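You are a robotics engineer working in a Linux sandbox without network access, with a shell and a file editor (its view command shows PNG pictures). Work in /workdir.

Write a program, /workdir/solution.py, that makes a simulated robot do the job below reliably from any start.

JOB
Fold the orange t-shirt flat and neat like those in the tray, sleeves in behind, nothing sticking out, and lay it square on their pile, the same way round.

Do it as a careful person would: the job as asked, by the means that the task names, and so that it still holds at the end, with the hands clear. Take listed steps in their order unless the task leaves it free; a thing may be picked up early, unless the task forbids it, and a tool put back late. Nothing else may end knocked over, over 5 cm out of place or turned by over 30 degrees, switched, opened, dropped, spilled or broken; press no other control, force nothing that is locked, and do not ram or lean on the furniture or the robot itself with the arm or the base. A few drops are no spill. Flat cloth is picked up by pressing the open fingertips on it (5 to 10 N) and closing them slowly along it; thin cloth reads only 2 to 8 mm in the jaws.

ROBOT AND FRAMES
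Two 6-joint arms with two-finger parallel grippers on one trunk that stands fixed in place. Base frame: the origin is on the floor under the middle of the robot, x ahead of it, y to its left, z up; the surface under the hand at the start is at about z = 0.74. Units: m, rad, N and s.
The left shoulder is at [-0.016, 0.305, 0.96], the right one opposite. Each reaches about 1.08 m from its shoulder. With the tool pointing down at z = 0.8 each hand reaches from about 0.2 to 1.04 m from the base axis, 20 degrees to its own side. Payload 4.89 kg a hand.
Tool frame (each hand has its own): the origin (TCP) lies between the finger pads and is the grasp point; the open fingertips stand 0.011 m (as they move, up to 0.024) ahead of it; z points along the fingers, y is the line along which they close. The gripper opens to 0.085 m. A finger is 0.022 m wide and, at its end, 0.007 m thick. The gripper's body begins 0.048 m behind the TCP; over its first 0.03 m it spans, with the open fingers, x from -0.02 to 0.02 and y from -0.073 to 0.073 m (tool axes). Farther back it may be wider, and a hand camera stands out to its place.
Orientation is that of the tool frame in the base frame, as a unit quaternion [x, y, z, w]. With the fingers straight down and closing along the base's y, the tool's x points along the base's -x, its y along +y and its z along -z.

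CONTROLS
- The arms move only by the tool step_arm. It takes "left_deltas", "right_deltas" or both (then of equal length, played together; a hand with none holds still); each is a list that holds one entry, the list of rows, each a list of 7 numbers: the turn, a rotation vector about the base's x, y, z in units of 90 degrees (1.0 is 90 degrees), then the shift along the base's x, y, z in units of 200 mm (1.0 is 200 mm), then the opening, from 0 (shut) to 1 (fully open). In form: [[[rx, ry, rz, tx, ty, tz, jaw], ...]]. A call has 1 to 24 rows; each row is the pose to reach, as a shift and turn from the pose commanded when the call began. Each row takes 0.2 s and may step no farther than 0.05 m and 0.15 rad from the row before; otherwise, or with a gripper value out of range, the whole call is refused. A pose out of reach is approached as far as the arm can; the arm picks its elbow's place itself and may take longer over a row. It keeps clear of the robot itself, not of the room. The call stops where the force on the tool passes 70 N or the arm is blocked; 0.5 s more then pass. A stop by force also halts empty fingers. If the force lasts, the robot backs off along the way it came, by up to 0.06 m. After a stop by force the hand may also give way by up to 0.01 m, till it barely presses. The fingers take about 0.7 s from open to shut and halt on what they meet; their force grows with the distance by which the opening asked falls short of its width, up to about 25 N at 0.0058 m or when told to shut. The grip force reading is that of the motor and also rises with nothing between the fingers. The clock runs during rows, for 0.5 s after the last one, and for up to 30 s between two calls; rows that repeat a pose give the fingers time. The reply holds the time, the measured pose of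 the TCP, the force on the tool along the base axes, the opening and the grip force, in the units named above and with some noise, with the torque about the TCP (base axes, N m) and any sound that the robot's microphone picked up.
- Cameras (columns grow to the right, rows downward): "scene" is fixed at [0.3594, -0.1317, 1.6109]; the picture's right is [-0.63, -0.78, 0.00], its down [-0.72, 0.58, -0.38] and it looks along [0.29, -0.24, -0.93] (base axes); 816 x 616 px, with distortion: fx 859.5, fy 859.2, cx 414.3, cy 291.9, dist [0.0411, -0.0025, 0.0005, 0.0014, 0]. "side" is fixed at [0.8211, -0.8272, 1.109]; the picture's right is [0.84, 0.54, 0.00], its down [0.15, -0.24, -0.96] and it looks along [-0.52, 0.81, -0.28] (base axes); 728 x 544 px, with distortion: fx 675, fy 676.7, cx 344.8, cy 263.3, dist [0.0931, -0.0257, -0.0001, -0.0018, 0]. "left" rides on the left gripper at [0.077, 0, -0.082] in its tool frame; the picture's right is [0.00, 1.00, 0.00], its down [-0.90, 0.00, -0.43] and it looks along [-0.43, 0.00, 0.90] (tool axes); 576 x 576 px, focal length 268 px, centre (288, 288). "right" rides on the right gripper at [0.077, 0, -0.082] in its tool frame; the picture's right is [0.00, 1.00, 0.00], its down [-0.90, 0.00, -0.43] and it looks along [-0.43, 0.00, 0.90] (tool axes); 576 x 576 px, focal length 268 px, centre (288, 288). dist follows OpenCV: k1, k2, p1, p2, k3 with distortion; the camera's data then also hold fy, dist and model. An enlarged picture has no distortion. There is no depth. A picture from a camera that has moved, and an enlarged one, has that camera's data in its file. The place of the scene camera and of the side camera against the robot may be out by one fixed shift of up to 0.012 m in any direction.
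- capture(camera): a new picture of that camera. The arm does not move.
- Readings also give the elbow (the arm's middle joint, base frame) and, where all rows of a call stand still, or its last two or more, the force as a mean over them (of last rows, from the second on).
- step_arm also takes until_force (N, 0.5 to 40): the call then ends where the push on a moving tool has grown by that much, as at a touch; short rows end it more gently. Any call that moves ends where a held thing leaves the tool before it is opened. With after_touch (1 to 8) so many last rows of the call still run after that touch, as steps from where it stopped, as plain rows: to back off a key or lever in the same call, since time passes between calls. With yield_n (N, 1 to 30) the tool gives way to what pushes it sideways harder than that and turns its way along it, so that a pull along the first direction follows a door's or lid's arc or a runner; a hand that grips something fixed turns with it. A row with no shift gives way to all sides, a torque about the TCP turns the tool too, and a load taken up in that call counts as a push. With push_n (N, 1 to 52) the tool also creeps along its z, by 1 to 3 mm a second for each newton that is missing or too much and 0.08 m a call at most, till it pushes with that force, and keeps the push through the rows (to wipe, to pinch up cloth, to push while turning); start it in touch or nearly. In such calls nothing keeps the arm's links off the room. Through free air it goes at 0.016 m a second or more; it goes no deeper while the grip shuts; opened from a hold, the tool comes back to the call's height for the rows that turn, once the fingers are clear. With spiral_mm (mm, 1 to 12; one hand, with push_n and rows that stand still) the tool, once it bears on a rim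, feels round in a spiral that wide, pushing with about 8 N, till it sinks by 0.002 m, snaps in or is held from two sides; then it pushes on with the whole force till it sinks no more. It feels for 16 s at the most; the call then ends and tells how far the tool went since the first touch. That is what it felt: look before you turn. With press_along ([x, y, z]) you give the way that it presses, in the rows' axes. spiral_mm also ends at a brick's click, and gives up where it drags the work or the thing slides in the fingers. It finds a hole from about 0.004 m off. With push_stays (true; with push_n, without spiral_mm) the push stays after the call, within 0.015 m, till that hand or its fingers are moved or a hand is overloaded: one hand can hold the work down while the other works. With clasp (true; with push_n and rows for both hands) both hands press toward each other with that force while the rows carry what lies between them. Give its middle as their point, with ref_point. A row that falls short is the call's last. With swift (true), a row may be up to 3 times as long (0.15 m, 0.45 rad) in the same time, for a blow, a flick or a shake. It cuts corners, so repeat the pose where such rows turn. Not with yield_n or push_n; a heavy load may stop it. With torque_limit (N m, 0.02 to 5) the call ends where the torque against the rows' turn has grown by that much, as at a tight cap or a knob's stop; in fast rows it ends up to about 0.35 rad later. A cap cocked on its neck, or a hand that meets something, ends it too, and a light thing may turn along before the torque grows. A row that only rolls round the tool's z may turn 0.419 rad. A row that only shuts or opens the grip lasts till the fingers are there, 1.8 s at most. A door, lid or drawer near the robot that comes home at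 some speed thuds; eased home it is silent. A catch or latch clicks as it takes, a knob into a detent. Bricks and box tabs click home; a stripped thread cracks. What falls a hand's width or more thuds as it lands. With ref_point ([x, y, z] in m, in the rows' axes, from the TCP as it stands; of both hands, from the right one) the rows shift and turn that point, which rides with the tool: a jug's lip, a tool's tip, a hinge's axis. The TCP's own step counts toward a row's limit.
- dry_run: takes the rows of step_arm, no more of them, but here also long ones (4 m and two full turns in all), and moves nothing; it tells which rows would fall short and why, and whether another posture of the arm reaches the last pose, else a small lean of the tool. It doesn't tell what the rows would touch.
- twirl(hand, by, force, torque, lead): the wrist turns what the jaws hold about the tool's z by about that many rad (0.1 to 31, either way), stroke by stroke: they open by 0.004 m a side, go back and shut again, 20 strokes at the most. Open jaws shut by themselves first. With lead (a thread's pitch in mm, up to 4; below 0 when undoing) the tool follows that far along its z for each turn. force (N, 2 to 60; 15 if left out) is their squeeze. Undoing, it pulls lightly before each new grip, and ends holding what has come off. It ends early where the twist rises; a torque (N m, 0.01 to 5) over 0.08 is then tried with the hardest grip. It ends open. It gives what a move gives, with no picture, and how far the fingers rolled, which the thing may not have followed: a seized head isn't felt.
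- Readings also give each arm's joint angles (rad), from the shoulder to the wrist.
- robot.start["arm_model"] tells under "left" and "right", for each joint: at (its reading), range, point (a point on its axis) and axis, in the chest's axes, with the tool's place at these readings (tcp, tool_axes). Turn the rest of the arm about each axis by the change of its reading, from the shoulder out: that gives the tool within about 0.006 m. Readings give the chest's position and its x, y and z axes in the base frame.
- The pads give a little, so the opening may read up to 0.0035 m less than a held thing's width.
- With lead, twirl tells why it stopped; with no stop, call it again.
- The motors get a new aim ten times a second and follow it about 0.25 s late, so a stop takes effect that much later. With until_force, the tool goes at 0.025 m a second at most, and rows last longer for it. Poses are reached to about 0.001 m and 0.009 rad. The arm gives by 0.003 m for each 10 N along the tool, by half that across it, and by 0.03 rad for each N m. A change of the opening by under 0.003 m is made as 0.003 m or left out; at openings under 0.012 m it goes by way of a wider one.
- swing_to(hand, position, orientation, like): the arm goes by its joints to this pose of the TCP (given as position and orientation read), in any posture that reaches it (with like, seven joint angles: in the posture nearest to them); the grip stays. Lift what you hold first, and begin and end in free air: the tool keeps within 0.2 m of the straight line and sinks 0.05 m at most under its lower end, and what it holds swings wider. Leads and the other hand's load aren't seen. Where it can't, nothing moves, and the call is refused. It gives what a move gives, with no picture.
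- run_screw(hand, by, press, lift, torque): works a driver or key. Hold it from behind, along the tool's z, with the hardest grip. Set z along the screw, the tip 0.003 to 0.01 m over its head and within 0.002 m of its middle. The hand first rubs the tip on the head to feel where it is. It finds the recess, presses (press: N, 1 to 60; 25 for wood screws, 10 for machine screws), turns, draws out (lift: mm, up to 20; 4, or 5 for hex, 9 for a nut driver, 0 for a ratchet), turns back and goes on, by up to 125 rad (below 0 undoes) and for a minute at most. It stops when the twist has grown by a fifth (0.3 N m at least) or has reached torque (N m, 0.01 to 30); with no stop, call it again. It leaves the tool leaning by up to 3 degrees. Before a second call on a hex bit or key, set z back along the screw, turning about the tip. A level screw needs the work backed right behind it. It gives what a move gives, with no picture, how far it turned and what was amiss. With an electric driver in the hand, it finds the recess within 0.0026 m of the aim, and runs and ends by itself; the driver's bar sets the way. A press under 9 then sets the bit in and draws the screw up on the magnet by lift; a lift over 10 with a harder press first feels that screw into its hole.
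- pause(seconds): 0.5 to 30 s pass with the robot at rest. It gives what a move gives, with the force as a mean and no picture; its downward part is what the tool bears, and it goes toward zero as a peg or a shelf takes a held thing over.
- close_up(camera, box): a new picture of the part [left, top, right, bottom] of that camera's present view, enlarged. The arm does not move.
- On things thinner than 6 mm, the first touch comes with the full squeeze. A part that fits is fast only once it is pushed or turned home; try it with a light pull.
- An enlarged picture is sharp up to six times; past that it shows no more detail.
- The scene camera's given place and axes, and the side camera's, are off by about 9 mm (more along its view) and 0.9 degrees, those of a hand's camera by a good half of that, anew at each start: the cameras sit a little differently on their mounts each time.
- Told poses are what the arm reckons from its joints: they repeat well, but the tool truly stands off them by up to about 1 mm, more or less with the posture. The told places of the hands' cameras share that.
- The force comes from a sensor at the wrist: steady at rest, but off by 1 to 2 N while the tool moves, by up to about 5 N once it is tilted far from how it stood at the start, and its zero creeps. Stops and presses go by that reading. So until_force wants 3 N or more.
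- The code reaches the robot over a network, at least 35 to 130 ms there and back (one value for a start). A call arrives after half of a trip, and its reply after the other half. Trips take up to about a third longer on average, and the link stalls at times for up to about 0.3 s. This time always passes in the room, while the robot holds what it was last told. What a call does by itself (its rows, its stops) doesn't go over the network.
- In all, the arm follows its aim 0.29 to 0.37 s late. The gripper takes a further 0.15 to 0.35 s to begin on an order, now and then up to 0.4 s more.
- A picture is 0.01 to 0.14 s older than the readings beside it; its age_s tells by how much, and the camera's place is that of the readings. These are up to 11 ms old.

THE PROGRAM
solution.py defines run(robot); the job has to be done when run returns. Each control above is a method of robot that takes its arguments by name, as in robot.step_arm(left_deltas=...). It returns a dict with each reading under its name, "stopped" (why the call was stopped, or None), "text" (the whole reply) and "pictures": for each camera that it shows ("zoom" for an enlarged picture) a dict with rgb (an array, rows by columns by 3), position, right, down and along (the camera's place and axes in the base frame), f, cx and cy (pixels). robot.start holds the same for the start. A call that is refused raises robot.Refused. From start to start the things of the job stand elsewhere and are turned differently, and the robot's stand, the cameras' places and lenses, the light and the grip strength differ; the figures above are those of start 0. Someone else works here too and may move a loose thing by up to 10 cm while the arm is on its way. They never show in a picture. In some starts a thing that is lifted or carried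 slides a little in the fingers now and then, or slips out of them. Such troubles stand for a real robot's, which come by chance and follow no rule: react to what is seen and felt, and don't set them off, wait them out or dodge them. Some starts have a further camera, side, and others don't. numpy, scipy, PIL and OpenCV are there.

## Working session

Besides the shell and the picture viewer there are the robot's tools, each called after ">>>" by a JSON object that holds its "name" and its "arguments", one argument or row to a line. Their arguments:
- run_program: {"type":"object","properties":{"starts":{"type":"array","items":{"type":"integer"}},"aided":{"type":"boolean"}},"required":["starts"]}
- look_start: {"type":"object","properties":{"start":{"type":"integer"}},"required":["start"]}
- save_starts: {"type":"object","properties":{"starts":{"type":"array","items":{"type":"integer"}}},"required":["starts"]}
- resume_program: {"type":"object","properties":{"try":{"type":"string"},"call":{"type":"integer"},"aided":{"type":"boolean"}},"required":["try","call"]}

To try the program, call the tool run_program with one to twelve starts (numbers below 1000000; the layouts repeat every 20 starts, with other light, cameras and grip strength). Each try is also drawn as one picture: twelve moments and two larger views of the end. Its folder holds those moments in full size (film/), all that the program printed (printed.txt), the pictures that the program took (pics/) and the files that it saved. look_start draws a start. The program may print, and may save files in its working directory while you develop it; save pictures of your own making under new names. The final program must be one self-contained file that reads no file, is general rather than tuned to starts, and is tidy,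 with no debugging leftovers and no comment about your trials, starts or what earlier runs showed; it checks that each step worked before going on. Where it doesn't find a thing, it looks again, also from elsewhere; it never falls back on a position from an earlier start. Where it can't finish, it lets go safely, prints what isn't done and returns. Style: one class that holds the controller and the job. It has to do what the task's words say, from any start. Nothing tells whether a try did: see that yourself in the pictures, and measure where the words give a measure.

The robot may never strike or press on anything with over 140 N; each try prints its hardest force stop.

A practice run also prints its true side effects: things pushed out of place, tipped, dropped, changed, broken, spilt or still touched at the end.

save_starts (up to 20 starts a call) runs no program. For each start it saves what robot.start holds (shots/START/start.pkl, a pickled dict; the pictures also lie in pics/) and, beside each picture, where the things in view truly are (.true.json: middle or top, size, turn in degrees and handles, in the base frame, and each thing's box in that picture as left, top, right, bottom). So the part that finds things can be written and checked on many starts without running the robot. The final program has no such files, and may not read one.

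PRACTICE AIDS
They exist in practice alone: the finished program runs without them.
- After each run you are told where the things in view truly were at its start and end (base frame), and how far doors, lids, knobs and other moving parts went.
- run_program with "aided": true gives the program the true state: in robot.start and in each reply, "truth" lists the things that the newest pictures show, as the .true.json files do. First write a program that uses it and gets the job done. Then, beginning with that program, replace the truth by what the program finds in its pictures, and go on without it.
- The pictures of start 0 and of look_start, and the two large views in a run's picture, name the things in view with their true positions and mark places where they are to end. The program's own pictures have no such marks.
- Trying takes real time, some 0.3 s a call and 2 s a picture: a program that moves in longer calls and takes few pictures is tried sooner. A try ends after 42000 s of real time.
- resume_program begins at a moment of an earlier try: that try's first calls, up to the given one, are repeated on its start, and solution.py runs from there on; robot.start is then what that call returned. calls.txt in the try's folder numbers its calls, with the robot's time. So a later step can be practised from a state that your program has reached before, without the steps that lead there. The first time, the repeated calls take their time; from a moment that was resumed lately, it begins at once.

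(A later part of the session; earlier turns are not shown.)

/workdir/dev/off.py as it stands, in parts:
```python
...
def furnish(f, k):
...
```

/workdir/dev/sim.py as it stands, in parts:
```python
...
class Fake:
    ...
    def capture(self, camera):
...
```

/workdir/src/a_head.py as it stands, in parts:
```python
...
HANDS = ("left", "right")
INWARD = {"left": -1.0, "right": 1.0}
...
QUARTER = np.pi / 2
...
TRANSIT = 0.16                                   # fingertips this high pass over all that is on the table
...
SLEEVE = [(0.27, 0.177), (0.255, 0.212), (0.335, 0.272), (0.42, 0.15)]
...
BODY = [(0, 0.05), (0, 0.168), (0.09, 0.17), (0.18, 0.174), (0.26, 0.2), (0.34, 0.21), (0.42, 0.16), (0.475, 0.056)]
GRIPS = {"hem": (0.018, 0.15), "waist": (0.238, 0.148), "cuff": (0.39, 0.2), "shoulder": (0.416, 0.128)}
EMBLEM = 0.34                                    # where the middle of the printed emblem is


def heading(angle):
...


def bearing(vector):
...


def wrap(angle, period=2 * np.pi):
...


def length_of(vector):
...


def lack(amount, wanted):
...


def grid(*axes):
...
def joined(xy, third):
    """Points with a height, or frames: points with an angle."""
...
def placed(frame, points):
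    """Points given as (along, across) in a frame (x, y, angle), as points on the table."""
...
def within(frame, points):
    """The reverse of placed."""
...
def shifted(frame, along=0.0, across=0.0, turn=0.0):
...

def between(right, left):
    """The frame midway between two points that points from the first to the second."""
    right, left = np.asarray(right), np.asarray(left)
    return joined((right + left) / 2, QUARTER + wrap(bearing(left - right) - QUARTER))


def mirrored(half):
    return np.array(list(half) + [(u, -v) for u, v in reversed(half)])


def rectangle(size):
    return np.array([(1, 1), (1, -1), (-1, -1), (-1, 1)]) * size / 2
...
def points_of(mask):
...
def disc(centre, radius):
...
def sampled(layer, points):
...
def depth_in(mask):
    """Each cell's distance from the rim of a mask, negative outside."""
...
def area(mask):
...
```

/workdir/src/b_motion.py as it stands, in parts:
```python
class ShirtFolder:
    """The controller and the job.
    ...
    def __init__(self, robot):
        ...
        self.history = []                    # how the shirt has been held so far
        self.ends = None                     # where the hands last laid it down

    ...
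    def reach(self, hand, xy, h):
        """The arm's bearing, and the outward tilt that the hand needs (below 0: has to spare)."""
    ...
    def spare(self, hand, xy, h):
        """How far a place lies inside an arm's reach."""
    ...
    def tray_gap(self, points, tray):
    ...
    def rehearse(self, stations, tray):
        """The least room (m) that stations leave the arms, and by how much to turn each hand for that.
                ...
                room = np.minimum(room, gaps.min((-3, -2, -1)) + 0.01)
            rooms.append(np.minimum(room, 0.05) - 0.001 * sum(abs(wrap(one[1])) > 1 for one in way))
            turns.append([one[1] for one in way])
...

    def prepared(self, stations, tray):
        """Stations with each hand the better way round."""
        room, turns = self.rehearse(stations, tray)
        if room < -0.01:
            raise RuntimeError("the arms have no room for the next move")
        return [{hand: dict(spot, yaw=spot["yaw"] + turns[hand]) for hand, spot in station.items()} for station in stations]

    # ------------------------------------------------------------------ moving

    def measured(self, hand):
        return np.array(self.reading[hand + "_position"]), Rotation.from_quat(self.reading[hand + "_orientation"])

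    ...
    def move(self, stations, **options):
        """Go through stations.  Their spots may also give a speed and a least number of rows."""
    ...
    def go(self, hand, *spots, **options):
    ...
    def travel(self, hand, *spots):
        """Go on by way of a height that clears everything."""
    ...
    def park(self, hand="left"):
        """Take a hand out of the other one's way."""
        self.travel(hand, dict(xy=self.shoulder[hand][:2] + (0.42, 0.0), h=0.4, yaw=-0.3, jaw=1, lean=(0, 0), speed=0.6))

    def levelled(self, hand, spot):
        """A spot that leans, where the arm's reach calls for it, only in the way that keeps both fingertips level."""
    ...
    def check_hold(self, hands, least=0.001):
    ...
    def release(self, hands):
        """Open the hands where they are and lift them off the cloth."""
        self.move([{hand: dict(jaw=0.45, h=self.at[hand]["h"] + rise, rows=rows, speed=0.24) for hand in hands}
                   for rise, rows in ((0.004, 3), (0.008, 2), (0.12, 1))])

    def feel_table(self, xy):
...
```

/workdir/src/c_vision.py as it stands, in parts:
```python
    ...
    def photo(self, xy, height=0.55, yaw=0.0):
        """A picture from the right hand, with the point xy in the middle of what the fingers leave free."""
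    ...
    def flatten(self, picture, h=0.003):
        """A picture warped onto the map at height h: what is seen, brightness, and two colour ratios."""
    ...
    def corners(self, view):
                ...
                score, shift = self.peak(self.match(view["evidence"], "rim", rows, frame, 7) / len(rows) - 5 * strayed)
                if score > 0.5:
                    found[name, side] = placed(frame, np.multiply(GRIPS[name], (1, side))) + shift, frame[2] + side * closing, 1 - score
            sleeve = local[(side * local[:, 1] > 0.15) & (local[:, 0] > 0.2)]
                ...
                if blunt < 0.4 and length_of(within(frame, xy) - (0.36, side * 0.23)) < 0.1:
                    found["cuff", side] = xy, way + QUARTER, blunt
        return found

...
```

View /workdir/view/b.png

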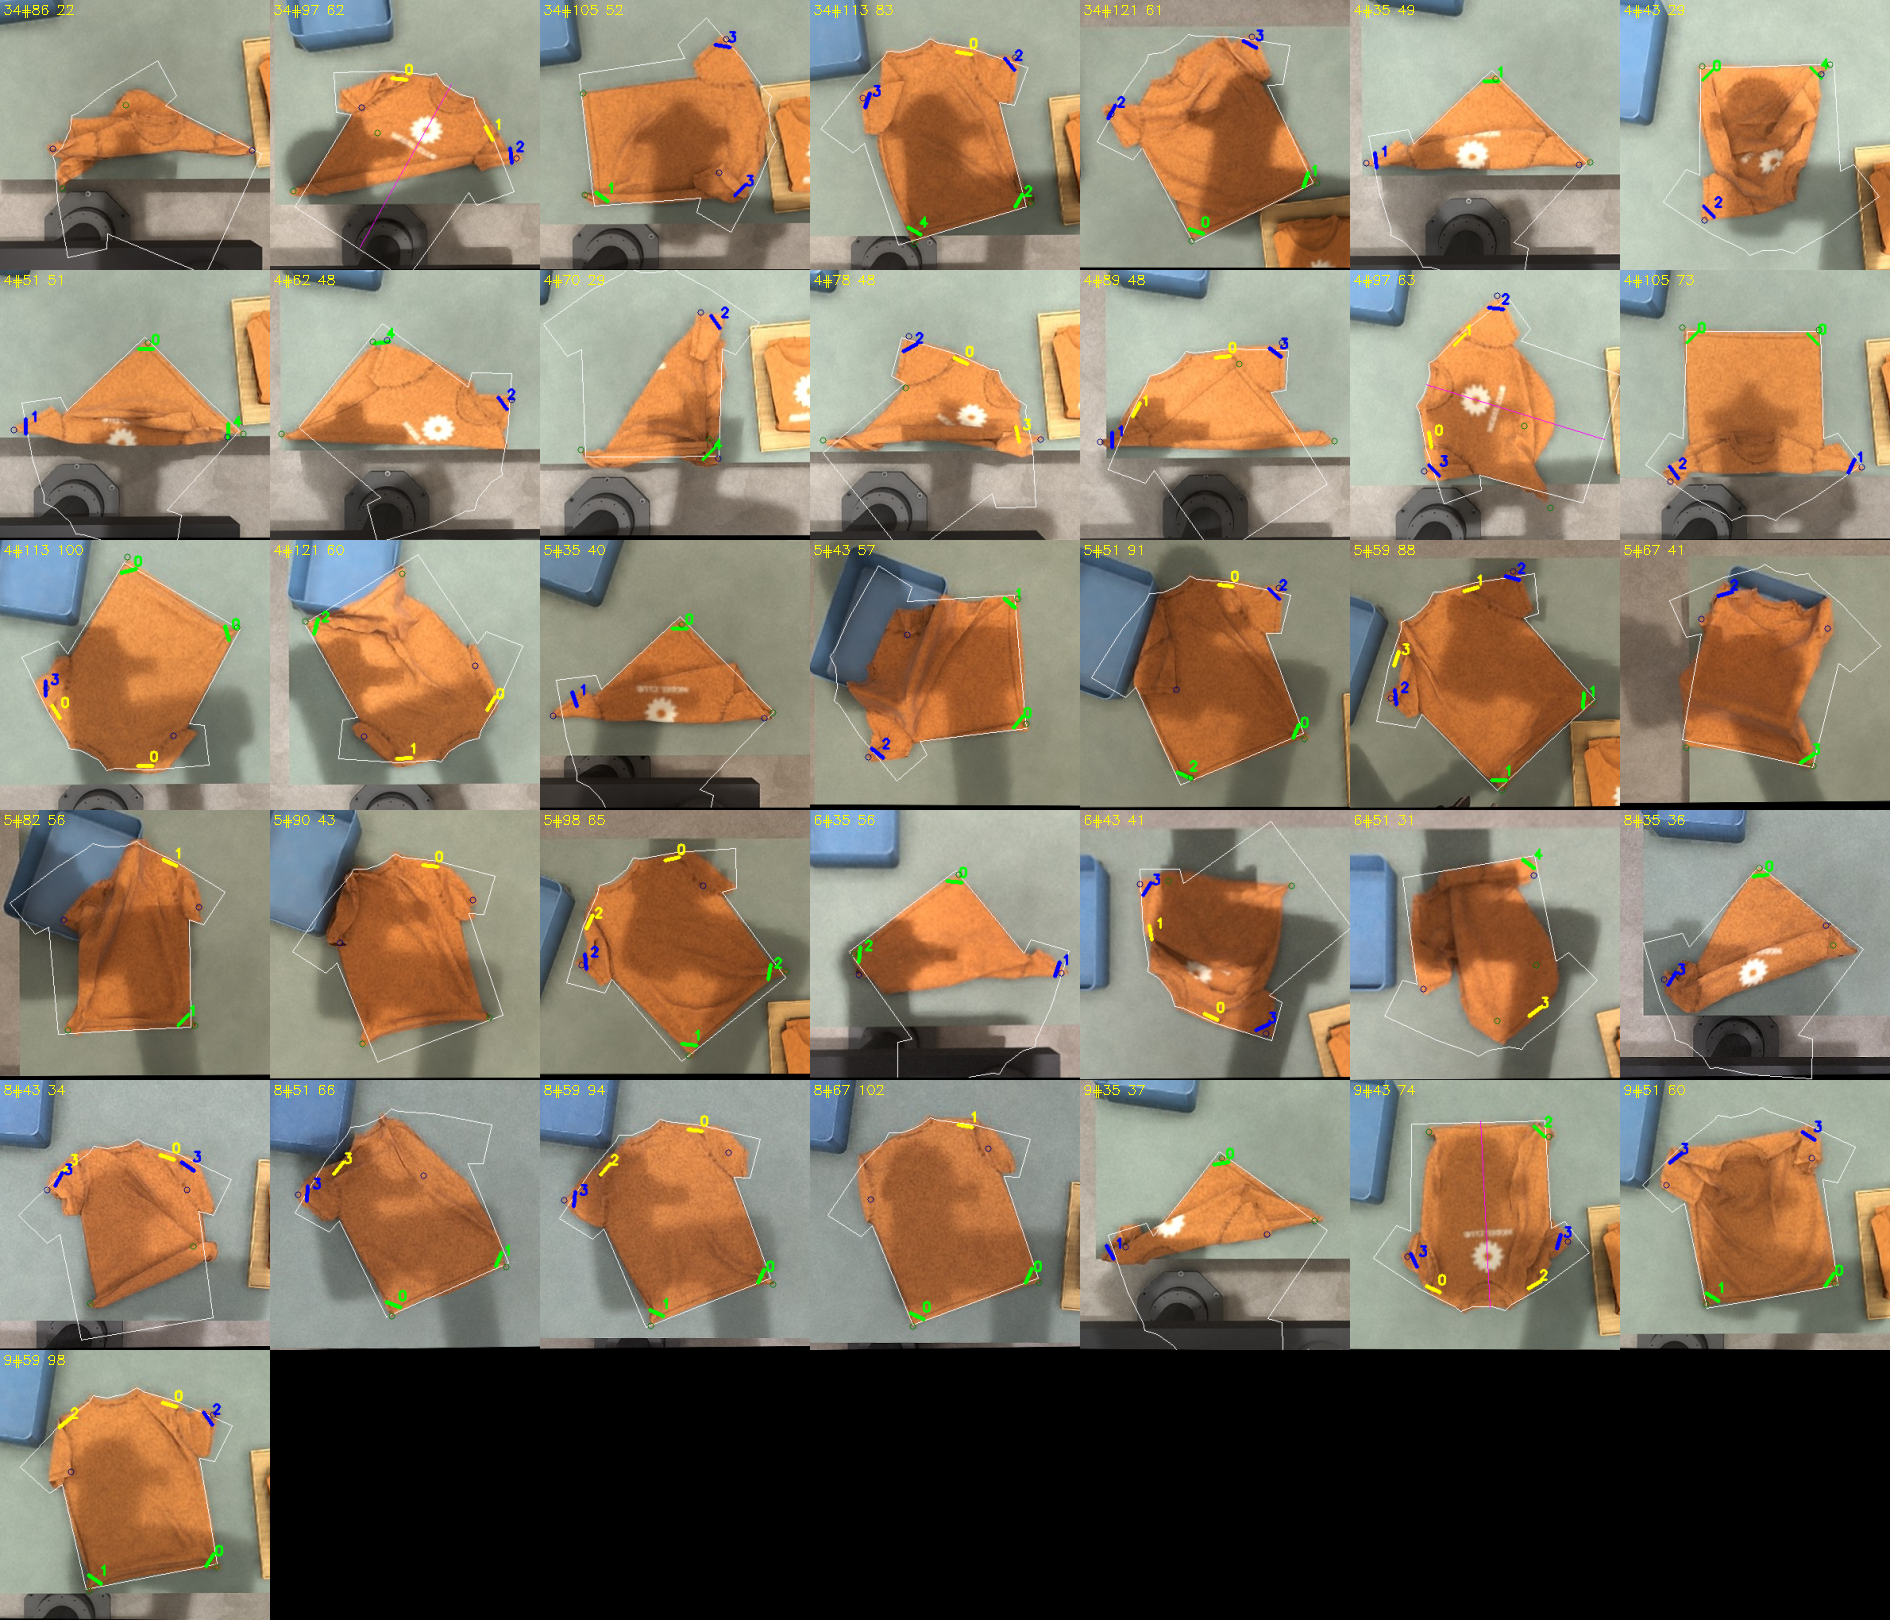

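```bash
cd /workdir; python3 - <<'E'
p='src/a_head.py'; s=open(p).read()
s=s.replace('''GRIPS = {"hem": (0.018, 0.15), "waist": (0.238, 0.148), "cuff": (0.39, 0.2), "shoulder": (0.416, 0.128)}
EMBLEM = 0.34                                    # where the middle of the printed emblem is
''','''GRIPS = {"hem": (0.018, 0.15), "waist": (0.232, 0.148), "cuff": (0.39, 0.2), "shoulder": (0.416, 0.128)}
EMBLEM = 0.34                                    # how far along the middle of the printed emblem is
SIDE_FOLD = 0.105                                # how far across the sides are turned under

# Pairs of corners that the shirt may be hung by: whether they are on the same side, and how poorly that spreads it.
HOLDS = [("hem", "hem", -1, 0.0), ("hem", "cuff", 1, 0.3), ("shoulder", "shoulder", -1, 0.4), ("hem", "shoulder", 1, 0.5),
         ("cuff", "cuff", -1, 0.5)]
''')
s=s.replace('''def between(right, left):
    """The frame midway between two points that points from the first to the second."""
    right, left = np.asarray(right), np.asarray(left)
    return joined((right + left) / 2, QUARTER + wrap(bearing(left - right) - QUARTER))
''','''def between(right, left):
    """The frame midway between two points that points from the first to the second."""
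    right, left = np.asarray(right), np.asarray(left)
    return joined((right + left) / 2, QUARTER + wrap(bearing(left - right) - QUARTER))


def abreast(frame, hold, h, lean=0.0, **rest):
    """A station with both hands on a frame that points from the right one to the left one, leaning to its left."""
    return {hand: dict(rest, xy=placed(frame, (-INWARD[hand] * hold["half"], 0)), h=h, yaw=frame[..., 2] + hold["twist"][hand],
                       lean=placed(frame * (0, 0, 1), (-INWARD[hand] * hold["splay"], lean))) for hand in HANDS}
''')
open(p,'w').write(s)
p='src/b_motion.py'; s=open(p).read()
s=s.replace('''        self.travel(hand, dict(xy=self.shoulder[hand][:2] + (0.42, 0.0), h=0.4, yaw=-0.3, jaw=1, lean=(0, 0), speed=0.6))''',
'''        xy = self.shoulder[hand][:2] + ((0.42, 0.0) if hand == "left" else (0.38, -0.28))
        if length_of(self.at[hand]["xy"] - xy) > 0.01:
            self.travel(hand, dict(xy=xy, h=0.4, yaw=-0.3, jaw=1, lean=(0, 0), speed=0.6))''')
s=s.replace('''        self.move([{hand: dict(jaw=0.45, h=self.at[hand]["h"] + rise, rows=rows, speed=0.24) for hand in hands}
                   for rise, rows in ((0.004, 3), (0.008, 2), (0.12, 1))])''','''        self.move([{hand: dict(jaw=0.45, h=max(self.at[hand]["h"] + rise, least), rows=rows, speed=0.24) for hand in hands}
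                   for rise, least, rows in ((0.004, 0, 3), (0.008, 0, 2), (0.02, TRANSIT, 1))])''')
s=s.replace('''    def prepared(self, stations, tray):
        """Stations with each hand the better way round."""
        room, turns = self.rehearse(stations, tray)
        if room < -0.01:
            raise RuntimeError("the arms have no room for the next move")
        return [{hand: dict(spot, yaw=spot["yaw"] + turns[hand]) for hand, spot in station.items()} for station in stations]
''','''    def prepared(self, stations, tray):
        """Stations with each hand the better way round."""
        room, turns = self.rehearse(stations, tray)
        if room < -0.015:
            raise RuntimeError("the arms have no room for the next move")
        return self.turned(stations, turns)

    @staticmethod
    def turned(stations, turns):
        return [{hand: dict(spot, yaw=spot["yaw"] + turns[hand]) for hand, spot in station.items()} for station in stations]
''')
s=s.replace("rooms.append(np.minimum(room, 0.05) - 0.001 * sum(abs(wrap(one[1])) > 1 for one in way))","rooms.append(np.minimum(room, 0.035) - 0.002 * sum(abs(wrap(one[1])) > 1 for one in way))")
s=s.replace('''        self.ends = None                     # where the hands last laid it down''','''        self.ends = []                       # where the hands last laid it down''')
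open(p,'w').write(s)
p='src/c_vision.py'; s=open(p).read()
s=s.replace('''found["cuff", side] = xy, way + QUARTER, blunt''','''found["cuff", side] = xy, way + QUARTER, max(0.0, blunt - 0.25)''')
s=s.replace('''                if score > 0.5:
''','''                if score > 0.55 and (name == "hem" or view["score"] > 42):
''')
open(p,'w').write(s)
E
cat > src/d_spread.py <<'E'
    # ------------------------------------------------------------------ laying the shirt out with both hands

    @staticmethod
    def hold(spots, span, drop):
        """How two spots hold the shirt, which is taut at about span and hangs down by drop."""
        frame = between(spots["right"]["xy"], spots["left"]["xy"])
        return dict(spots=spots, frame=frame, span=span, drop=drop, splay=0.0, twist={hand: spots[hand]["yaw"] - frame[2] for hand in HANDS},
                    half=min(span, length_of(spots["left"]["xy"] - spots["right"]["xy"])) / 2)

    @staticmethod
    def leaving(end, hold, sense, h):
        """Stations that open the leaning hands and draw them off the held edge, so that it falls flat."""
        return [abreast(shifted(end, 0, sense * ahead), hold, h + rise, sense * 0.5, jaw=0.4, rows=rows, speed=speed)
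                for ahead, rise, rows, speed in ((0.002, 0, 3, 0.2), (0.004, 0, 2, 0.2), (0.03, 0.04, 1, 0.15), (0.03, 0.145, 1, 0.24))]

    def lay_stations(self, hold, end, sense, half):
        """The stations of a lay that drags to the left (sense 1) or right of the hands' line: up to the hang, and down from it."""
        start, top, taut = shifted(end, 0, -sense * (hold["drop"] + 0.025)), hold["drop"] + 0.04, dict(hold, half=half)
        up = [hold["spots"], {hand: dict(spot, h=max(spot["h"], 0.08), jaw=0, speed=0.24) for hand, spot in hold["spots"].items()}]
        up += [abreast(hold["frame"] + share * (start - hold["frame"]), hold, rise * top, speed=0.35)
               for share, rise in ((0.1, 0.65), (0.35, 1), (0.7, 1), (1, 1))]
        down = [abreast(start, taut, hold["drop"] + 0.005, speed=0.2),
                abreast((start + end) / 2, taut, hold["drop"] / 2 + 0.005, sense * 0.15, speed=0.24),
                abreast(shifted(end, 0, -sense * 0.045), taut, 0.036, sense * 0.4, speed=0.24),
                abreast(end, taut, 0.018, sense * 0.5, speed=0.12)]
        return up, down + self.leaving(end, taut, sense, 0.018)

    def plan_lay(self, hold, sense, cloth, grips, tray):
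        """The most promising frames for the hands to end a lay in, and their costs.

        cloth is the outline that the shirt will have and grips are the pairs of points that may be pinched
        next, with a weight each; their points are given as (along the hands' line, behind it).
        """
        angles = np.radians(np.arange(-40, 221, 10))
        ends = grid(np.arange(0.24, 1.0, 0.02), np.arange(-0.6, 0.25, 0.02), angles)
        room = np.full(len(ends), 1.0)
        for hand, (behind, h) in itertools.product(HANDS, ((0, 0.02), (hold["drop"] + 0.025, hold["drop"] + 0.04))):
            room = np.minimum(room, self.spare(hand, placed(ends, (-INWARD[hand] * hold["span"] / 2, -sense * behind)), h))
        ends, room = ends[room > 0], room[room > 0]
        ground = placed(ends[:, None], np.multiply(cloth, (1, -sense)))
        free = np.minimum(sampled(self.room, ground), np.minimum(self.tray_gap(ground, tray), self.tray_gap(ground, self.tray)))
        cost = 12 * lack(free, 0.025).max(1) + 40 * lack(free, 0).max(1) + 15 * lack(sampled(self.edge, ground), 0.01).mean(1)
        cost += 20 * lack(sampled(self.edge, placed(ends[:, None], [(-hold["span"] / 2, 0), (hold["span"] / 2, 0)])), 0.04).max(1)
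        for pair, weight in grips:
            points = placed(ends[:, None], np.multiply(pair, (1, -sense)))
            far = np.maximum(0, self.reach("left", points, 0.0)[1].min(1) + 0.1) + np.maximum(0, self.reach("right", points, 0.0)[1].max(1))
            near = lack(self.spare("right", points, 0.0).max(1), 0.03)
            tight = lack(sampled(self.room, points), 0.07) + lack(sampled(self.edge, points), 0.03)
            cost += weight * (far + 10 * near + 10 * tight.max(1))
        hands = placed(ends[:, None], [(side * hold["span"] / 2, sense * 0.05) for side in (1, -1)])
        order = np.argsort(cost + 10 * lack(room, 0.03) + 10 * lack(sampled(self.room, hands), 0.08).max(1))
        chosen = np.concatenate([order[ends[order, 2] == angle][[0, 1, 2, 4, 7, 11, 16]] for angle in angles if np.sum(ends[:, 2] == angle) > 16] + [order[:1]])
        chosen = chosen[cost[chosen] < 3]
        if not len(chosen):
            return ends[chosen], cost[chosen]
        room = self.rehearse(sum(self.lay_stations(hold, ends[chosen], sense, hold["span"] / 2), []), self.tray)[0]
        cost = cost[chosen] + 20 * lack(room, 0.03) + 0.03 * abs(ends[chosen, 2] - hold["frame"][2])
        return ends[chosen][room > 0], cost[room > 0]

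    def lay(self, hold, end, sense, view=None, least=0.001):
        """Pinch the shirt with the hands that do not hold it yet, hang it, pull it taut, and draw it down onto the table."""
        turns = self.rehearse(sum(self.lay_stations(hold, end, sense, hold["span"] / 2), []), self.tray)[1]
        up = self.turned(self.lay_stations(hold, end, sense, hold["half"])[0], turns)
        self.pinch({hand: spot for hand, spot in up[0].items() if spot["jaw"] > 0}, view, least)
        self.move(up[1:])
        self.check_hold(HANDS)
        start = between(self.at["right"]["xy"], self.at["left"]["xy"])
        self.move([{hand: dict(xy=placed(start, (-INWARD[hand] * (hold["span"] / 2 + 0.045), 0)), speed=0.1) for hand in HANDS}], until_force=3)
        self.check_hold(HANDS)
        half = length_of(self.at["left"]["xy"] - self.at["right"]["xy"]) / 2 - 0.004
        self.hanging(2 * half)
        self.move(self.turned(self.lay_stations(hold, end, sense, half)[1], turns))
        self.ends = placed(end, [(half, 0), (-half, 0)])
        self.park()

    def hanging(self, span):
        pass

    # ------------------------------------------------------------------ spreading

    def lane(self):
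        """The left and the right end of a free stretch of table that both arms reach."""
        lanes = grid(np.arange(0.3, 0.9, 0.02), np.arange(-0.5, 0.15, 0.02), np.radians(np.arange(70, 171, 10)))
        ground, ends = placed(lanes[:, None], grid(np.linspace(-0.28, 0.28, 7), (-0.11, 0.11))), placed(lanes[:, None], [(0.23, 0), (-0.23, 0)])
        free = np.min([sampled(self.edge, ground), sampled(self.room, ground), self.tray_gap(ground, self.tray)], axis=0)
        cost = lack(free, 0.04).max(1) + 0.01 * abs(lanes[:, 2] - QUARTER)
        for hand in HANDS:
            cost += 3 * lack(self.spare(hand, ends, 0.58), 0.06).max(1)
        return ends[cost.argmin()]

    def draw_out(self, hand, start, end, low):
        """Hang the shirt from one hand and draw it down along the table."""
        self.go(hand, dict(h=max(self.at[hand]["h"], 0.15), speed=0.4), dict(xy=start, h=0.58, lean=(0, 0), speed=0.5), dict(rows=2),
                dict(xy=end, h=low, speed=0.36))

    def tip_grip(self, hand, points, score):
        """The spot that pinches the best tip of cloth that a hand can get at."""
        free = np.min([sampled(self.edge, points) + 0.02, sampled(self.room, points) - 0.03, self.tray_gap(points, self.tray),
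                       self.spare(hand, points, 0.0) - 0.02], axis=0)
        xy, way, _ = self.tip(points, points[np.argmax(score - 5 * lack(free, 0.03))])
        return self.grip(hand, xy, way + QUARTER)

    def take_tip(self, hand, spot, start, end, view=None):
        stations = self.prepared([{hand: spot}, {hand: dict(spot, xy=start, h=0.58)}, {hand: dict(spot, xy=end, h=0.1)}], self.tray)
        self.pinch(stations[0], view)

    def open_up(self, view):
        """Hang the shirt by a tip, twice over, to bring out two far corners; then lay it out by those."""
        (left_end, right_end), points = self.lane(), view["points"]
        tries = self.history.count("tips")
        self.history.append("tips")
        away = points - points.mean(0)
        spot = self.tip_grip("right", points, length_of(away) + 0.3 * min(tries, 1) * away @ heading(2.4 * tries))
        self.take_tip("right", spot, left_end, right_end, view)
        self.draw_out("right", left_end, right_end, 0.05)
        self.release(["right"])
        points = self.look(disc((left_end + right_end) / 2, 0.1), 0.5)["points"]
        self.park("right")
        self.take_tip("left", self.tip_grip("left", points, length_of(points - right_end)), right_end, left_end)
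        self.draw_out("left", right_end, left_end, 0.11)
        self.check_hold(["left"])
        points = points_of(self.cloth_in(self.flatten(self.photo(right_end, 0.4))))
        if len(points) < 500:
            raise RuntimeError("the trailing tip was not seen")
        spots = dict(left=dict(self.at["left"]), right=self.tip_grip("right", points, length_of(points - left_end)))
        cloth = [(side * along, behind) for along, behind in ((0.25, 0), (0.23, 0.12), (0.12, 0.24), (0.03, 0.32)) for side in (1, -1)]
        self.lay_best([(0.0, "ends", self.hold(spots, 0.52, 0.35), sense, cloth, [([(side * 0.23, 0), (0, 0.28)], 0.5) for side in (1, -1)])
                       for sense in (1, -1)])

    def lay_best(self, options, view=None):
        """Carry out the cheapest of some lays, each given as (cost, name, hold, sense, cloth, grips)."""
        best = (np.inf,)
        for cost, name, hold, sense, cloth, grips in sorted(options, key=lambda option: option[0]):
            if cost < best[0] - 0.1:
                ends, costs = self.plan_lay(hold, sense, cloth, grips, self.tray)
                if len(ends) and cost + costs.min() < best[0]:
                    best = (cost + costs.min(), name, hold, ends[costs.argmin()], sense)
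        if len(best) == 1:
            raise RuntimeError("there is no room to lay the shirt out")
        self.chose(*best)
        self.history.append(best[1])
        self.lay(*best[2:], view)

    def chose(self, *best):
        pass

    def shared(self, first, second):
        """The ways in which the hands can share two grips (xy, closing, place on the pattern): cost, spots, the pattern's frame of the hold."""
        for left, right in ((first, second), (second, first)):
            spots = dict(left=self.grip("left", *left[:2]), right=self.grip("right", *right[:2]))
            room = self.rehearse([spots, {hand: dict(spot, h=TRANSIT) for hand, spot in spots.items()}], self.tray)[0]
            if room > 0 and min(sampled(self.edge, spot["xy"]) for spot in spots.values()) > 0.015:
                yield 15 * lack(room, 0.025), spots, between(right[2], left[2])

    def corner_lays(self, view):
        """The lays by two of the shirt's open corners; those that leave it face up cost less."""
        corners, options = self.corners(view), []
        emblem = self.print_in(view, view["cloth"]) & disc(placed(view["frame"], (EMBLEM, 0)), 0.06)
        face_up, face_known = area(emblem) > 0.001, view["score"] > 50 or area(emblem) > 0.001
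        for (first, second, same, cost), side in itertools.product(HOLDS, (1, -1)):
            pair, name = [(first, side), (second, side * same)], first + " and " + second
            if side == same == -1 or not all(key in corners for key in pair):
                continue
            cost += 0.6 * (self.history[-1] == name) + 0.3 * self.history[-4:].count(name)
            for key in pair:
                xy, _, doubt = corners[key]
                cost += 3 * doubt + 0.4 * (key[0] != "cuff" and any(length_of(xy - end) < 0.07 for end in self.ends))
            grips = [(*corners[key][:2], np.multiply(GRIPS[key[0]], (1, key[1]))) for key in pair]
            for strain, spots, line in self.shared(*grips):
                reaches = within(line, mirrored(BODY + SLEEVE[2:3]))[:, 1]
                drop, bulk = abs(reaches).max(), np.sign(reaches[abs(reaches).argmax()])
                hold = self.hold(spots, length_of(grips[0][2] - grips[1][2]) + 0.1 * (first == second == "cuff"), drop)

                def hung(points):
                    along, across = within(line, points).T
                    return np.column_stack([along, abs(across) - 0.015])

                cloth = hung(mirrored(BODY + SLEEVE[2:3] * (first != second)))
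                for sense in (1, -1):
                    ends_up = face_up == (sense != bulk)
                    weights = dict(waist=1.0 if ends_up or not face_known else 0.2, hem=0.4, shoulder=0.3)
                    options.append((cost + strain + 0.8 * (face_known and not ends_up), name, hold, sense, cloth,
                                    [(hung(mirrored([GRIPS[part]])), weight) for part, weight in weights.items()]))
        return options

    def apex_lays(self, view):
        """The lays by the tip that trailed and by one of the ends that the shirt was last held by."""
        points, options = view["points"], []
        behind = abs(within(between(*self.ends[::-1]), points)[:, 1])
        tips = [self.tip(points, points[np.argmax(score)]) for score in (behind, *(-length_of(points - 2 * end + points.mean(0)) for end in self.ends))]
        grips = [(xy, way + QUARTER, xy) for xy, way, _ in tips]
        cloth = grid((-0.2, 0, 0.2), (0, 0.15, 0.3, 0.42))
        for grip, (_, _, blunt) in zip(grips[1:], tips[1:]):
            for strain, spots, _ in self.shared(grips[0], grip):
                options += [(2 + 3 * blunt + strain, "apex", self.hold(spots, 0.38, 0.46), sense, cloth,
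                             [([(side * 0.16, 0), (side * 0.16, 0.3)], 0.5) for side in (1, -1)]) for sense in (1, -1)]
        return options

    def spread(self, view):
        """Lay the shirt out once more, in the way that promises most."""
        recent = self.history[-5:]
        options = self.corner_lays(view) if view["score"] > 35 and ("tips" in recent or view["score"] > 60 or "waist" in recent[-1:]) else []
        if recent[-1:] == ["ends"]:
            options += self.apex_lays(view)
        count = len(self.history)
        try:
            self.lay_best(options, view)
        except RuntimeError:
            if len(self.history) > count:
                raise
            self.open_up(view)

E
cat > src/e_fold.py <<'E'
    # ------------------------------------------------------------------ folding in half

    @staticmethod
    def extent(local, axis, at):
        """From where to where the cloth reaches along one axis of a frame, at a place on the other."""
        band = local[abs(local[:, 1 - axis] - at) < 0.004, axis]
        return np.array([band.min(), band.max()]) if len(band) else np.zeros(2)

    def waist_grips(self, view):
        """The two grips for folding the shirt in half, or None unless it lies face up and is flat there."""
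        frame = self.print_frame(view, view["cloth"])
        if frame is None:
            return None
        skew = wrap(view["frame"][2] - frame[2])
        frame = shifted(shifted(frame, EMBLEM, 0, 0.6 * skew * (abs(skew) < 0.1)), -EMBLEM)
        local = within(frame, view["points"])
        sides = np.array([self.extent(local, 1, u) * (-1, 1) for u in (0.1, 0.13, 0.16, 0.19, 0.22)])
        ends = np.array([self.extent(local, 0, v) for v in (-0.11, 0, 0.11)])
        if sides.min() < 0.152 or sides[:3].max() > 0.2 or ends[:, 0].max() > 0.055 or ends[:, 1].min() < 0.385:
            return None
        u, v = GRIPS["waist"]
        return [(placed(frame, (u, side * min(v + 0.005, edge - 0.024))), frame[2], np.array([u, side * v]))
                for side, edge in zip((-1, 1), sides[2:].min(0))]

    def halve(self, view, grips):
        """Hang the shirt by its waist and lay it down, hem underneath, where it can be lifted onto the pile; False if it cannot be."""
        berth, best = self.plan_berth(), (np.inf,)
        for strain, spots, line in self.shared(*grips):
            if any(abs(np.cos(spot["yaw"] - grips[0][1])) > 0.35 for spot in spots.values()):
                continue
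            hold, sense = self.hold(spots, 2 * GRIPS["waist"][1], 0.24), int(np.sign(np.sin(line[2])))
            cloth = [(side * across, behind) for across, behind in ((0.06, -0.02), (0.172, -0.02), (0.2, 0.04), (0.205, 0.13), (0.17, 0.22), (0.06, 0.225))
                     for side in (1, -1)]
            ends, costs = self.plan_lay(hold, sense, cloth, [([(sense * SIDE_FOLD, 0), (sense * SIDE_FOLD, 0.175)], 1.0)], berth)
            if len(ends):
                room = self.rehearse(self.side_stations(shifted(ends, 0, sense * 0.02, -sense * QUARTER), 0.194, 0.24, berth), None)[0]
                costs = np.where(room > -0.005, strain + costs + 30 * lack(room, 0.025), np.inf)
                best = min(best, (costs.min(), "waist", hold, ends[costs.argmin()], sense), key=lambda plan: plan[0])
        if len(best) == 1:
            return False
        self.chose(*best)
        self.history.append("waist")
        self.lay(*best[2:], view, 0.0025)
        return True

    def halved(self, view):
        """For a shirt that lies neatly in half: the frame at its fold, how far its shoulder is from that, and its length.  Else None."""
        frame = self.print_frame(view, view["cloth"])
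        if frame is None:
            return None
        local, across = within(frame, view["points"]), np.arange(-0.12, 0.13, 0.02)
        fold = np.array([self.extent(local, 0, v)[0] for v in across])
        slope, middle = np.polyfit(across, fold, 1)
        half = shifted(shifted(frame, EMBLEM + 0.04, 0, -slope), middle - EMBLEM - 0.04)
        local = within(half, view["points"])
        length = max(self.extent(local, 0, v)[1] for v in across[1:-1])
        crooked = abs(slope) > 0.1 or np.std(fold - slope * across) > 0.005 or abs(middle - GRIPS["waist"][0]) > 0.022
        if crooked or not 0.222 < length < 0.268 or min(self.extent(local, 1, 0.03) * (-1, 1)) < 0.145:
            return None
        return half, 0.426 - middle, length

    # ------------------------------------------------------------------ the tray

    def plan_berth(self, cloth=None):
        """Where to slide the tray so that both hands can work over the pile: clear of some cloth, or no farther than need be."""
        home = self.tray if self.tray_home is None else self.tray_home
        distance, turn, slant = grid(np.arange(0, 0.6, 0.015), (-0.36, -0.24, -0.12, 0, 0.12), (-0.08, 0, 0.08)).T
        trays = joined(home[:2] + distance[:, None] * heading(home[2] + QUARTER + turn / 2 + slant), home[2] + turn)
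        corners = placed(trays[:, None], rectangle(self.tray_size))
        sides = placed(trays[:, None], [(0, side * (self.tray_size[1] / 2 + 0.04)) for side in (1, -1)])
        free = np.min([sampled(self.room, corners).min(1) - 0.02, sampled(self.room, sides).min(1) - 0.06, distance - 0.8 * abs(turn),
                       sampled(self.edge, trays[:, :2]) - min(0.13, sampled(self.edge, home[:2]) - 0.02),
                       self.spare("right", sides, 0.0).min(1) + 0.02], axis=0)
        trays, corners = trays[free >= 0], corners[free >= 0]
        if not len(trays):
            raise RuntimeError("the tray has no room to slide")
        room = self.rehearse(self.side_stations(None, 0.194, 0.24, trays), None)[0]
        cost = corners[:, :, 1].max(1) + 12 * lack(room, 0.018)
        if cloth is not None:
            cost += 8 * lack(room, 0.03) + 20 * lack(self.tray_gap(cloth[::20], trays[:, None]).min(1), 0.012)
        return trays[cost.argmin()]

    def slide_tray(self, goal):
        """Push the tray with two fingertips until it stands at a goal."""
        for _ in range(4):
            self.find_tray()
            miss, turn = goal[:2] - self.tray[:2], wrap(goal[2] - self.tray[2])
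            side = int(np.round(wrap(bearing(miss) - self.tray[2] - turn / 2) / QUARTER))
            if length_of(miss) < (0.012 if side % 2 else 0.025):
                break
            turn = np.clip(turn, *np.array([-1, 1]) * length_of(miss) / 0.7)
            way, behind = self.tray[2] + side * QUARTER, self.tray_size[side % 2] / 2 + 0.011
            course = way + turn / 2 + np.clip(wrap(bearing(miss) - way - turn / 2), -0.15, 0.15)

            def pushing(share, back, h, speed):
                xy = self.tray[:2] + share * (miss @ heading(course)) * heading(course - (1 - share) * turn / 2)
                yaw = way + share * turn
                return {"right": dict(xy=xy - (behind + back) * heading(yaw), h=h, yaw=yaw, jaw=1.0, lean=np.zeros(2), speed=speed)}

            stations = [pushing(0, 0.025, TRANSIT, 0.5), pushing(0, 0.025, 0.1, 0.24), pushing(0, 0.025, -0.008, 0.1), pushing(0, -0.005, -0.008, 0.06)]
            stations += [pushing(share, 0, -0.008, 0.1) for share in (0.25, 0.5, 0.75, 1)] + [pushing(1, 0.015, -0.008, 0.1), pushing(1, 0.015, TRANSIT, 0.24)]
            room, turns = self.rehearse(stations, None)
            if room < -0.025:
                break
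            stations = self.turned(stations, turns)
            self.travel("right", *(station["right"] for station in stations[:2]))
            if self.move(stations[2:3], until_force=6) and self.at["right"]["h"] > -0.002:
                continue
            self.move(stations[3:])
            self.tray = joined(self.tray[:2] + (miss @ heading(course)) * heading(course), self.tray[2] + turn)
        if length_of(goal[:2] - self.tray[:2]) > 0.04:
            raise RuntimeError("the tray could not be slid into place")

    def return_tray(self):
        if self.tray_home is not None:
            self.slide_tray(self.tray_home)
            self.tray_home = None

    # ------------------------------------------------------------------ onto the pile

    def side_stations(self, half, shoulder, length, tray):
        """The stations that take a halved shirt by the line of its left side's fold and lay it on the pile.

        The left flap turns under as it is lifted.  The right one lands first, and the rest is brought back
        over it.  Without half, the frame at the shirt's fold, only the stations over the pile are given.
        """
        def line(frame, across):
            return between(placed(frame, (shoulder, across)), placed(frame, (0.02, across)))

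        hold, top = dict(half=shoulder / 2 - 0.007, splay=0.12, twist=dict.fromkeys(HANDS, 0.0)), self.pile_top
        goal = shifted(shifted(tray, *self.pile), -length / 2)
        over, end = line(goal, SIDE_FOLD - 0.004), line(goal, SIDE_FOLD - 0.018)
        stations = [abreast(over, hold, top + 0.39, speed=0.3), abreast(over, hold, top + 0.385, speed=0.2, rows=3)]
        stations += [abreast(line(goal, across), hold, top + h, -lean, speed=speed) for across, h, lean, speed in (
            (-SIDE_FOLD - 0.008, 0.197, 0, 0.2), (0.03 - SIDE_FOLD, 0.165, 0, 0.15), (0, 0.1, 0.2, 0.15),
            (SIDE_FOLD - 0.045, 0.045, 0.4, 0.15), (SIDE_FOLD - 0.018, 0.022, 0.5, 0.12))] + self.leaving(end, hold, -1, top + 0.022)
        if half is None:
            return stations
        pinch = abreast(line(half, SIDE_FOLD), dict(hold, half=hold["half"] - 0.003), 0.003, jaw=0.5)
        return [{hand: self.levelled(hand, spot) for hand, spot in pinch.items()}, abreast(line(half, SIDE_FOLD - 0.01), hold, 0.08, speed=0.2),
                abreast(line(half, 0), hold, top + 0.39, speed=0.3), abreast((line(half, 0) + over) / 2, hold, top + 0.39, speed=0.3)] + stations

    def stack(self, view):
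        """Slide the tray in, and fold the halved shirt's sides under while laying it on the pile."""
        self.find_pile()
        berth = self.plan_berth(view["points"])
        if self.tray_home is None:
            self.tray_home = self.tray
        self.slide_tray(berth)
        self.find_pile()
        view = self.look(view["cloth"], 0.42, 0.006)
        shape = self.halved(view)
        if shape is None:
            raise RuntimeError("the halved shirt has been disturbed")
        half, shoulder, length = shape
        tries = self.history[-3:].count("side")
        self.history.append("side")
        stations = self.prepared(self.side_stations(half, shoulder - 0.015 * tries, length, self.tray), None)
        self.pinch(stations[0], view, 0.005 - 0.001 * tries)
        self.move(stations[1:5])
        self.check_hold(HANDS)
        self.hanging(0.0)
        self.move(stations[5:])
        self.park()

    def neat_on_pile(self):
        return True

    # ------------------------------------------------------------------ the job

    def get_ready(self, cloth):
        """Feel the table's height, true up the camera, and measure the pile."""
        spots = points_of((self.edge > 0.08) & (self.room > 0.1) & (depth_in(cloth | self.tray_mask(0.0)) < -0.12))
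        if not len(spots):
            raise RuntimeError("no bare table was found")
        self.feel_table(spots[np.argmin(lack(self.spare("right", spots, 0.0), 0.2) + 0.1 * length_of(spots - self.middle))])
        self.calibrate()
        self.find_pile()
        self.edge = None

    def let_go(self):
        """Leave the hands empty, with the shirt on the table."""
        shut = [hand for hand in HANDS if self.at[hand]["jaw"] < 0.1]
        carrying = [hand for hand in shut if self.reading[hand + "_width"] > 0.001 and self.at[hand]["h"] > 0.06][-1:]
        if len(shut) > len(carrying):
            self.release([hand for hand in shut if hand not in carrying])
        for hand in carrying:
            self.park("left" if hand == "right" else "right")
            self.draw_out(hand, *self.lane()[::int(INWARD[hand])], 0.06)
            self.release([hand])
        self.park()

    def advance(self):
        """Do the step that the shirt's state calls for; True when the job is done."""
        cloth = self.survey()
        if self.pile is None:
            self.get_ready(cloth)
            cloth = self.survey()
        view = self.look(cloth)
        self.fit_shirt(view)
        if self.halved(view) and self.history[-3:] != ["side"] * 3:
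            self.stack(view)
            done = self.neat_on_pile()
            self.return_tray()
            return done
        if self.tray_home is not None:
            self.return_tray()
            return False
        grips = self.waist_grips(view)
        if not (grips and self.history[-2:] != ["waist"] * 2 and self.halve(view, grips)):
            self.spread(view)
        return False

    def run(self):
        for _ in range(30):
            try:
                self.let_go()
                if self.advance():
                    return
            except RuntimeError as trouble:
                self.troubled(trouble)

    def troubled(self, trouble):
        print("Trying again:", trouble)

E
cat > src/z_dev.py <<'E'

import os, time, json, pickle, traceback
LIMIT = 6500
class Tap:
    def __init__(self, robot, dev): self.r, self.d, self.start, self.Refused = robot, dev, robot.start, robot.Refused
    def __getattr__(self, name):
        def call(**kw):
            d = self.d
            try: r = getattr(self.r, name)(**kw)
            except self.r.Refused as e:
                d.log("REFUSED", name, e); raise
            d.calls += 1
            if name in ("capture", "close_up"):
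                d.truth = {t["name"]: t for t in r.get("truth", [])[::-1]}
                d.pic = d.npic = d.npic + 1
                k, p = next(iter(r["pictures"].items()))
                if d.save: cv2.imwrite("p%03d.jpg" % d.npic, p["rgb"][..., ::-1], [1, 95])
                d.meta.append(dict(n=d.npic, call=d.calls, cam=k, stage=d.stage, truth=d.truth, mount=d.mount, table=d.table, tray=d.tray, jaw=d.at["right"]["jaw"], **{a: b for a, b in p.items() if a != "rgb"}))
            else:
                dt = r["time"] - d.now; d.now = r["time"]
                n = len(next(v for k, v in kw.items() if "deltas" in k)[0]) if name == "step_arm" else 0
                short = " SHORT:" + r["text"][:200].replace("\n", " ") if "short" in r.get("text", "") else ""
                d.log("  #%d %s rows %d dt %.1f %s" % (d.calls, ",".join(k[:7] for k in kw), n, dt, (r["stopped"] or "")[:110] + short),
                      *["| %s %s w%.4f F%s" % (h[0], np.round(r[h + "_position"], 3).tolist(), r[h + "_width"], np.round(r[h + "_wrist_force"], 1).tolist()) for h in HANDS if h + "_deltas" in kw])
            return r
        return call

class Dev(ShirtFolder):
    save = True
    def __init__(self, robot):
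        self.t0 = time.time(); self.now = 0; self.calls = self.npic = 0; self.meta = []; self.stage = "start"; self.truth = {}
        self.number = int(os.getcwd().split("start")[-1].split("_")[0]); self.file = open("log.txt", "w")
        super().__init__(Tap(robot, self))
    def log(self, *a):
        print("[%6.1f %5.0f]" % (self.now, time.time() - self.t0), *a, file=self.file, flush=True)
    def tee(self):
        t = self.truth.get("orange t-shirt")
        return t and "corners %s neck %s open %s top %s" % (t["own_corners"], t["neck"], t["lies_open"], t["top_z"])
    def dump(self):
        with open("meta.pkl", "wb") as f: pickle.dump(dict(meta=self.meta, tint=self.tint), f)
    def mark(self, tag, **more):
        self.meta[-1].update(more, tag=tag); self.log("PIC", self.npic, tag, self.tee()); self.dump()
    def extra(self, tag="extra"):
        if "side" in self.robot.start["pictures"]: self.robot.capture(camera="side"); self.mark(tag)
    def confirm(self, view, xy):
        try: super().confirm(view, xy)
        finally: self.mark("hover", xy=xy)
    def hanging(self, span):
        self.log("span %.3f" % span); self.extra("hang")
    def chose(self, cost, name, hold, end, sense):
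        self.stage = name.replace(" and ", "+")
        self.log("CHOSE %s cost %.2f from %.0f end %s line %.0f drag %.0f" % (name, cost, np.degrees(hold["frame"][2]), np.round(end[:2], 3), np.degrees(end[2]), np.degrees(end[2] + sense * QUARTER)))
    def fit_shirt(self, view):
        super().fit_shirt(view); self.mark("judge", judge=(view["frame"], view["score"]), centre=view["points"].mean(0))
        self.log("JUDGE", np.round(view["frame"], 3), "score %.0f" % view["score"], {"%s%+d" % k: round(float(v[2]), 2) for k, v in self.corners(view).items()},
                 "print", self.print_frame(view, view["cloth"]) is not None, "waist", self.waist_grips(view) is not None, "halved", self.halved(view))
    def advance(self):
        if self.save:
            state = {k: v for k, v in vars(self).items() if k in ("table", "at", "middle", "mount", "tint", "tray", "tray_size", "tray_home", "pile", "pile_size", "pile_top", "history", "ends", "shoulder")}
            state["top"] = None if self.edge is None else np.packbits(self.edge > 0)
            with open("state%d.pkl" % self.calls, "wb") as f: pickle.dump(state, f)
        self.log("ADVANCE after call", self.calls)
        if time.time() - self.t0 > LIMIT and self.history[-1:] != ["waist"]: raise SystemError("out of time")
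        return super().advance()
    def troubled(self, trouble):
        self.log("TROUBLE", trouble); print("trouble:", str(trouble)[:100])
    def calibrate(self):
        super().calibrate(); self.log("CAL", np.round(np.degrees(self.mount[:3]), 2), np.round(self.mount[3:] * 1000, 1), "table %.4f top %.4f" % (self.table, self.pile_top))
    def find_pile(self):
        out = super().find_pile(); self.mark("pile", frame=out, box=(-0.2, 0.2, -0.2, 0.2), level=self.pile_top); t = self.truth.get("folded club shirt"); u = self.truth.get("shirt tray")
        self.log("PILE", np.round(out[:2], 3), "%.1f" % np.degrees(out[2]), np.round(self.pile_size, 3), t and (t["centre"], t["yaw"]), "tray", np.round(self.tray, 3), np.round(self.tray_size, 3), u and (u["centre"], u["yaw"])); return out
    def slide_tray(self, goal):
        self.log("SLIDE", np.round(self.tray, 3), "to", np.round(goal, 3)); super().slide_tray(goal); self.log("SLID", np.round(self.tray, 3))
    def open_up(self, view):
        self.stage = "tips"; self.log("OPEN"); super().open_up(view)
    def stack(self, view):
        self.stage = "stack"; self.log("STACK"); super().stack(view)
    def neat_on_pile(self):
        pile = shifted(self.tray, *self.pile)
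        for height, yaw in ((0.32, 0.0), (0.16, -1.57)):
            self.photo(pile[:2], height, yaw); self.mark("final", frame=pile, box=(-0.2, 0.2, -0.2, 0.2), level=self.pile_top + 0.015)
        self.extra("final")
        out = super().neat_on_pile(); self.log("NEAT", out, self.truth.get("orange t-shirt")); return out

def run(robot):
    d = Dev(robot)
    try: d.run()
    except Exception as e:
        d.log(traceback.format_exc()); print("CRASH", repr(e)[:150])
    print(" ".join(h.replace(" and ", "+") for h in d.history)); d.dump()
E
sh dev/mk.sh; cat > dev/plan.py <<'E'
"""feasibility of the planners on all layouts"""
import sys, time; from off import *
globals().update({k: v for k, v in vars(S).items() if not k.startswith('__')})
def blank(k):
    r = R(); r.start = pickle.load(open('/workdir/shots/%d/start.pkl' % k, 'rb')); f = S.ShirtFolder(r); furnish(f, k)
    f.tray_size = np.array([0.32, 0.27]); f.pile = np.zeros(3); f.pile_top = 0.046; return f
if __name__ == '__main__':
    for k in range(20):
        f = blank(k); t = time.time(); b = f.plan_berth(); room = f.rehearse(f.side_stations(None, 0.194, 0.24, b), None)[0]
        print(k, 'tray', np.round(f.tray[:2], 2), '%.0f' % np.degrees(f.tray[2]), '-> berth', np.round(b[:2], 2), '%.0f room %.3f' % (np.degrees(b[2]), room), 'lane', np.round(f.lane(), 2).tolist(), '%.1fs' % (time.time() - t))
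E
cd dev; python3 plan.py
```

```text
0 tray [ 0.53 -0.86] 11 -> berth [ 0.53 -0.46] -3 room 0.022 lane [[0.44, 0.01], [0.44, -0.45]] 0.3s
1 tray [ 0.46 -0.68] 13 -> berth [ 0.46 -0.38] -7 room 0.018 lane [[0.44, 0.03], [0.44, -0.43]] 0.1s
2 tray [ 0.48 -0.78] 14 -> berth [ 0.47 -0.39] -0 room 0.018 lane [[0.46, 0.03], [0.46, -0.43]] 0.1s
3 tray [ 0.52 -0.94] 1 -> berth [ 0.57 -0.47] -13 room 0.018 lane [[0.44, 0.01], [0.44, -0.45]] 0.2s
4 tray [ 0.56 -0.7 ] 4 -> berth [ 0.54 -0.45] -2 room 0.025 lane [[0.52, 0.05], [0.52, -0.41]] 0.2s
5 tray [ 0.49 -0.86] 2 -> berth [ 0.53 -0.46] -5 room 0.019 lane [[0.48, 0.03], [0.48, -0.43]] 0.2s
6 tray [ 0.43 -0.84] 12 -> berth [ 0.46 -0.38] -8 room 0.014 lane [[0.44, 0.01], [0.44, -0.45]] 0.1s
7 tray [ 0.65 -0.76] -13 -> berth [ 0.68 -0.4 ] -6 room 0.019 lane [[0.58, 0.09], [0.58, -0.37]] 0.2s
8 tray [ 0.5  -0.75] -5 -> berth [ 0.53 -0.46] -5 room 0.017 lane [[0.44, 0.03], [0.44, -0.43]] 0.2s
9 tray [ 0.52 -0.8 ] 5 -> berth [ 0.54 -0.45] -2 room 0.020 lane [[0.48, 0.03], [0.48, -0.43]] 0.2s
10 tray [ 0.66 -0.8 ] 4 -> berth [ 0.62 -0.41] -3 room 0.026 lane [[0.52, 0.05], [0.52, -0.41]] 0.2s
11 tray [ 0.56 -0.79] 8 -> berth [ 0.55 -0.46] -5 room 0.021 lane [[0.48, 0.03], [0.48, -0.43]] 0.3s
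12 tray [ 0.54 -0.78] -14 -> berth [ 0.59 -0.47] -14 room 0.021 lane [[0.48, 0.03], [0.48, -0.43]] 0.2s
13 tray [ 0.56 -0.84] -18 -> berth [ 0.65 -0.45] -18 room 0.020 lane [[0.48, 0.03], [0.48, -0.43]] 0.2s
14 tray [ 0.52 -0.67] 7 -> berth [ 0.53 -0.45] -0 room 0.019 lane [[0.48, 0.03], [0.48, -0.43]] 0.2s
15 tray [ 0.53 -0.82] -4 -> berth [ 0.53 -0.46] -4 room 0.020 lane [[0.48, 0.03], [0.48, -0.43]] 0.2s
16 tray [ 0.57 -0.85] 3 -> berth [ 0.54 -0.45] -4 room 0.026 lane [[0.48, 0.03], [0.48, -0.43]] 0.2s
17 tray [ 0.58 -0.78] 1 -> berth [ 0.56 -0.45] -6 room 0.022 lane [[0.48, 0.03], [0.48, -0.43]] 0.2s
18 tray [ 0.54 -0.79] -7 -> berth [ 0.54 -0.45] -0 room 0.022 lane [[0.44, 0.01], [0.44, -0.45]] 0.2s
19 tray [ 0.57 -0.87] -6 -> berth [ 0.56 -0.44] 1 room 0.021 lane [[0.44, 0.01], [0.44, -0.45]] 0.2s
```

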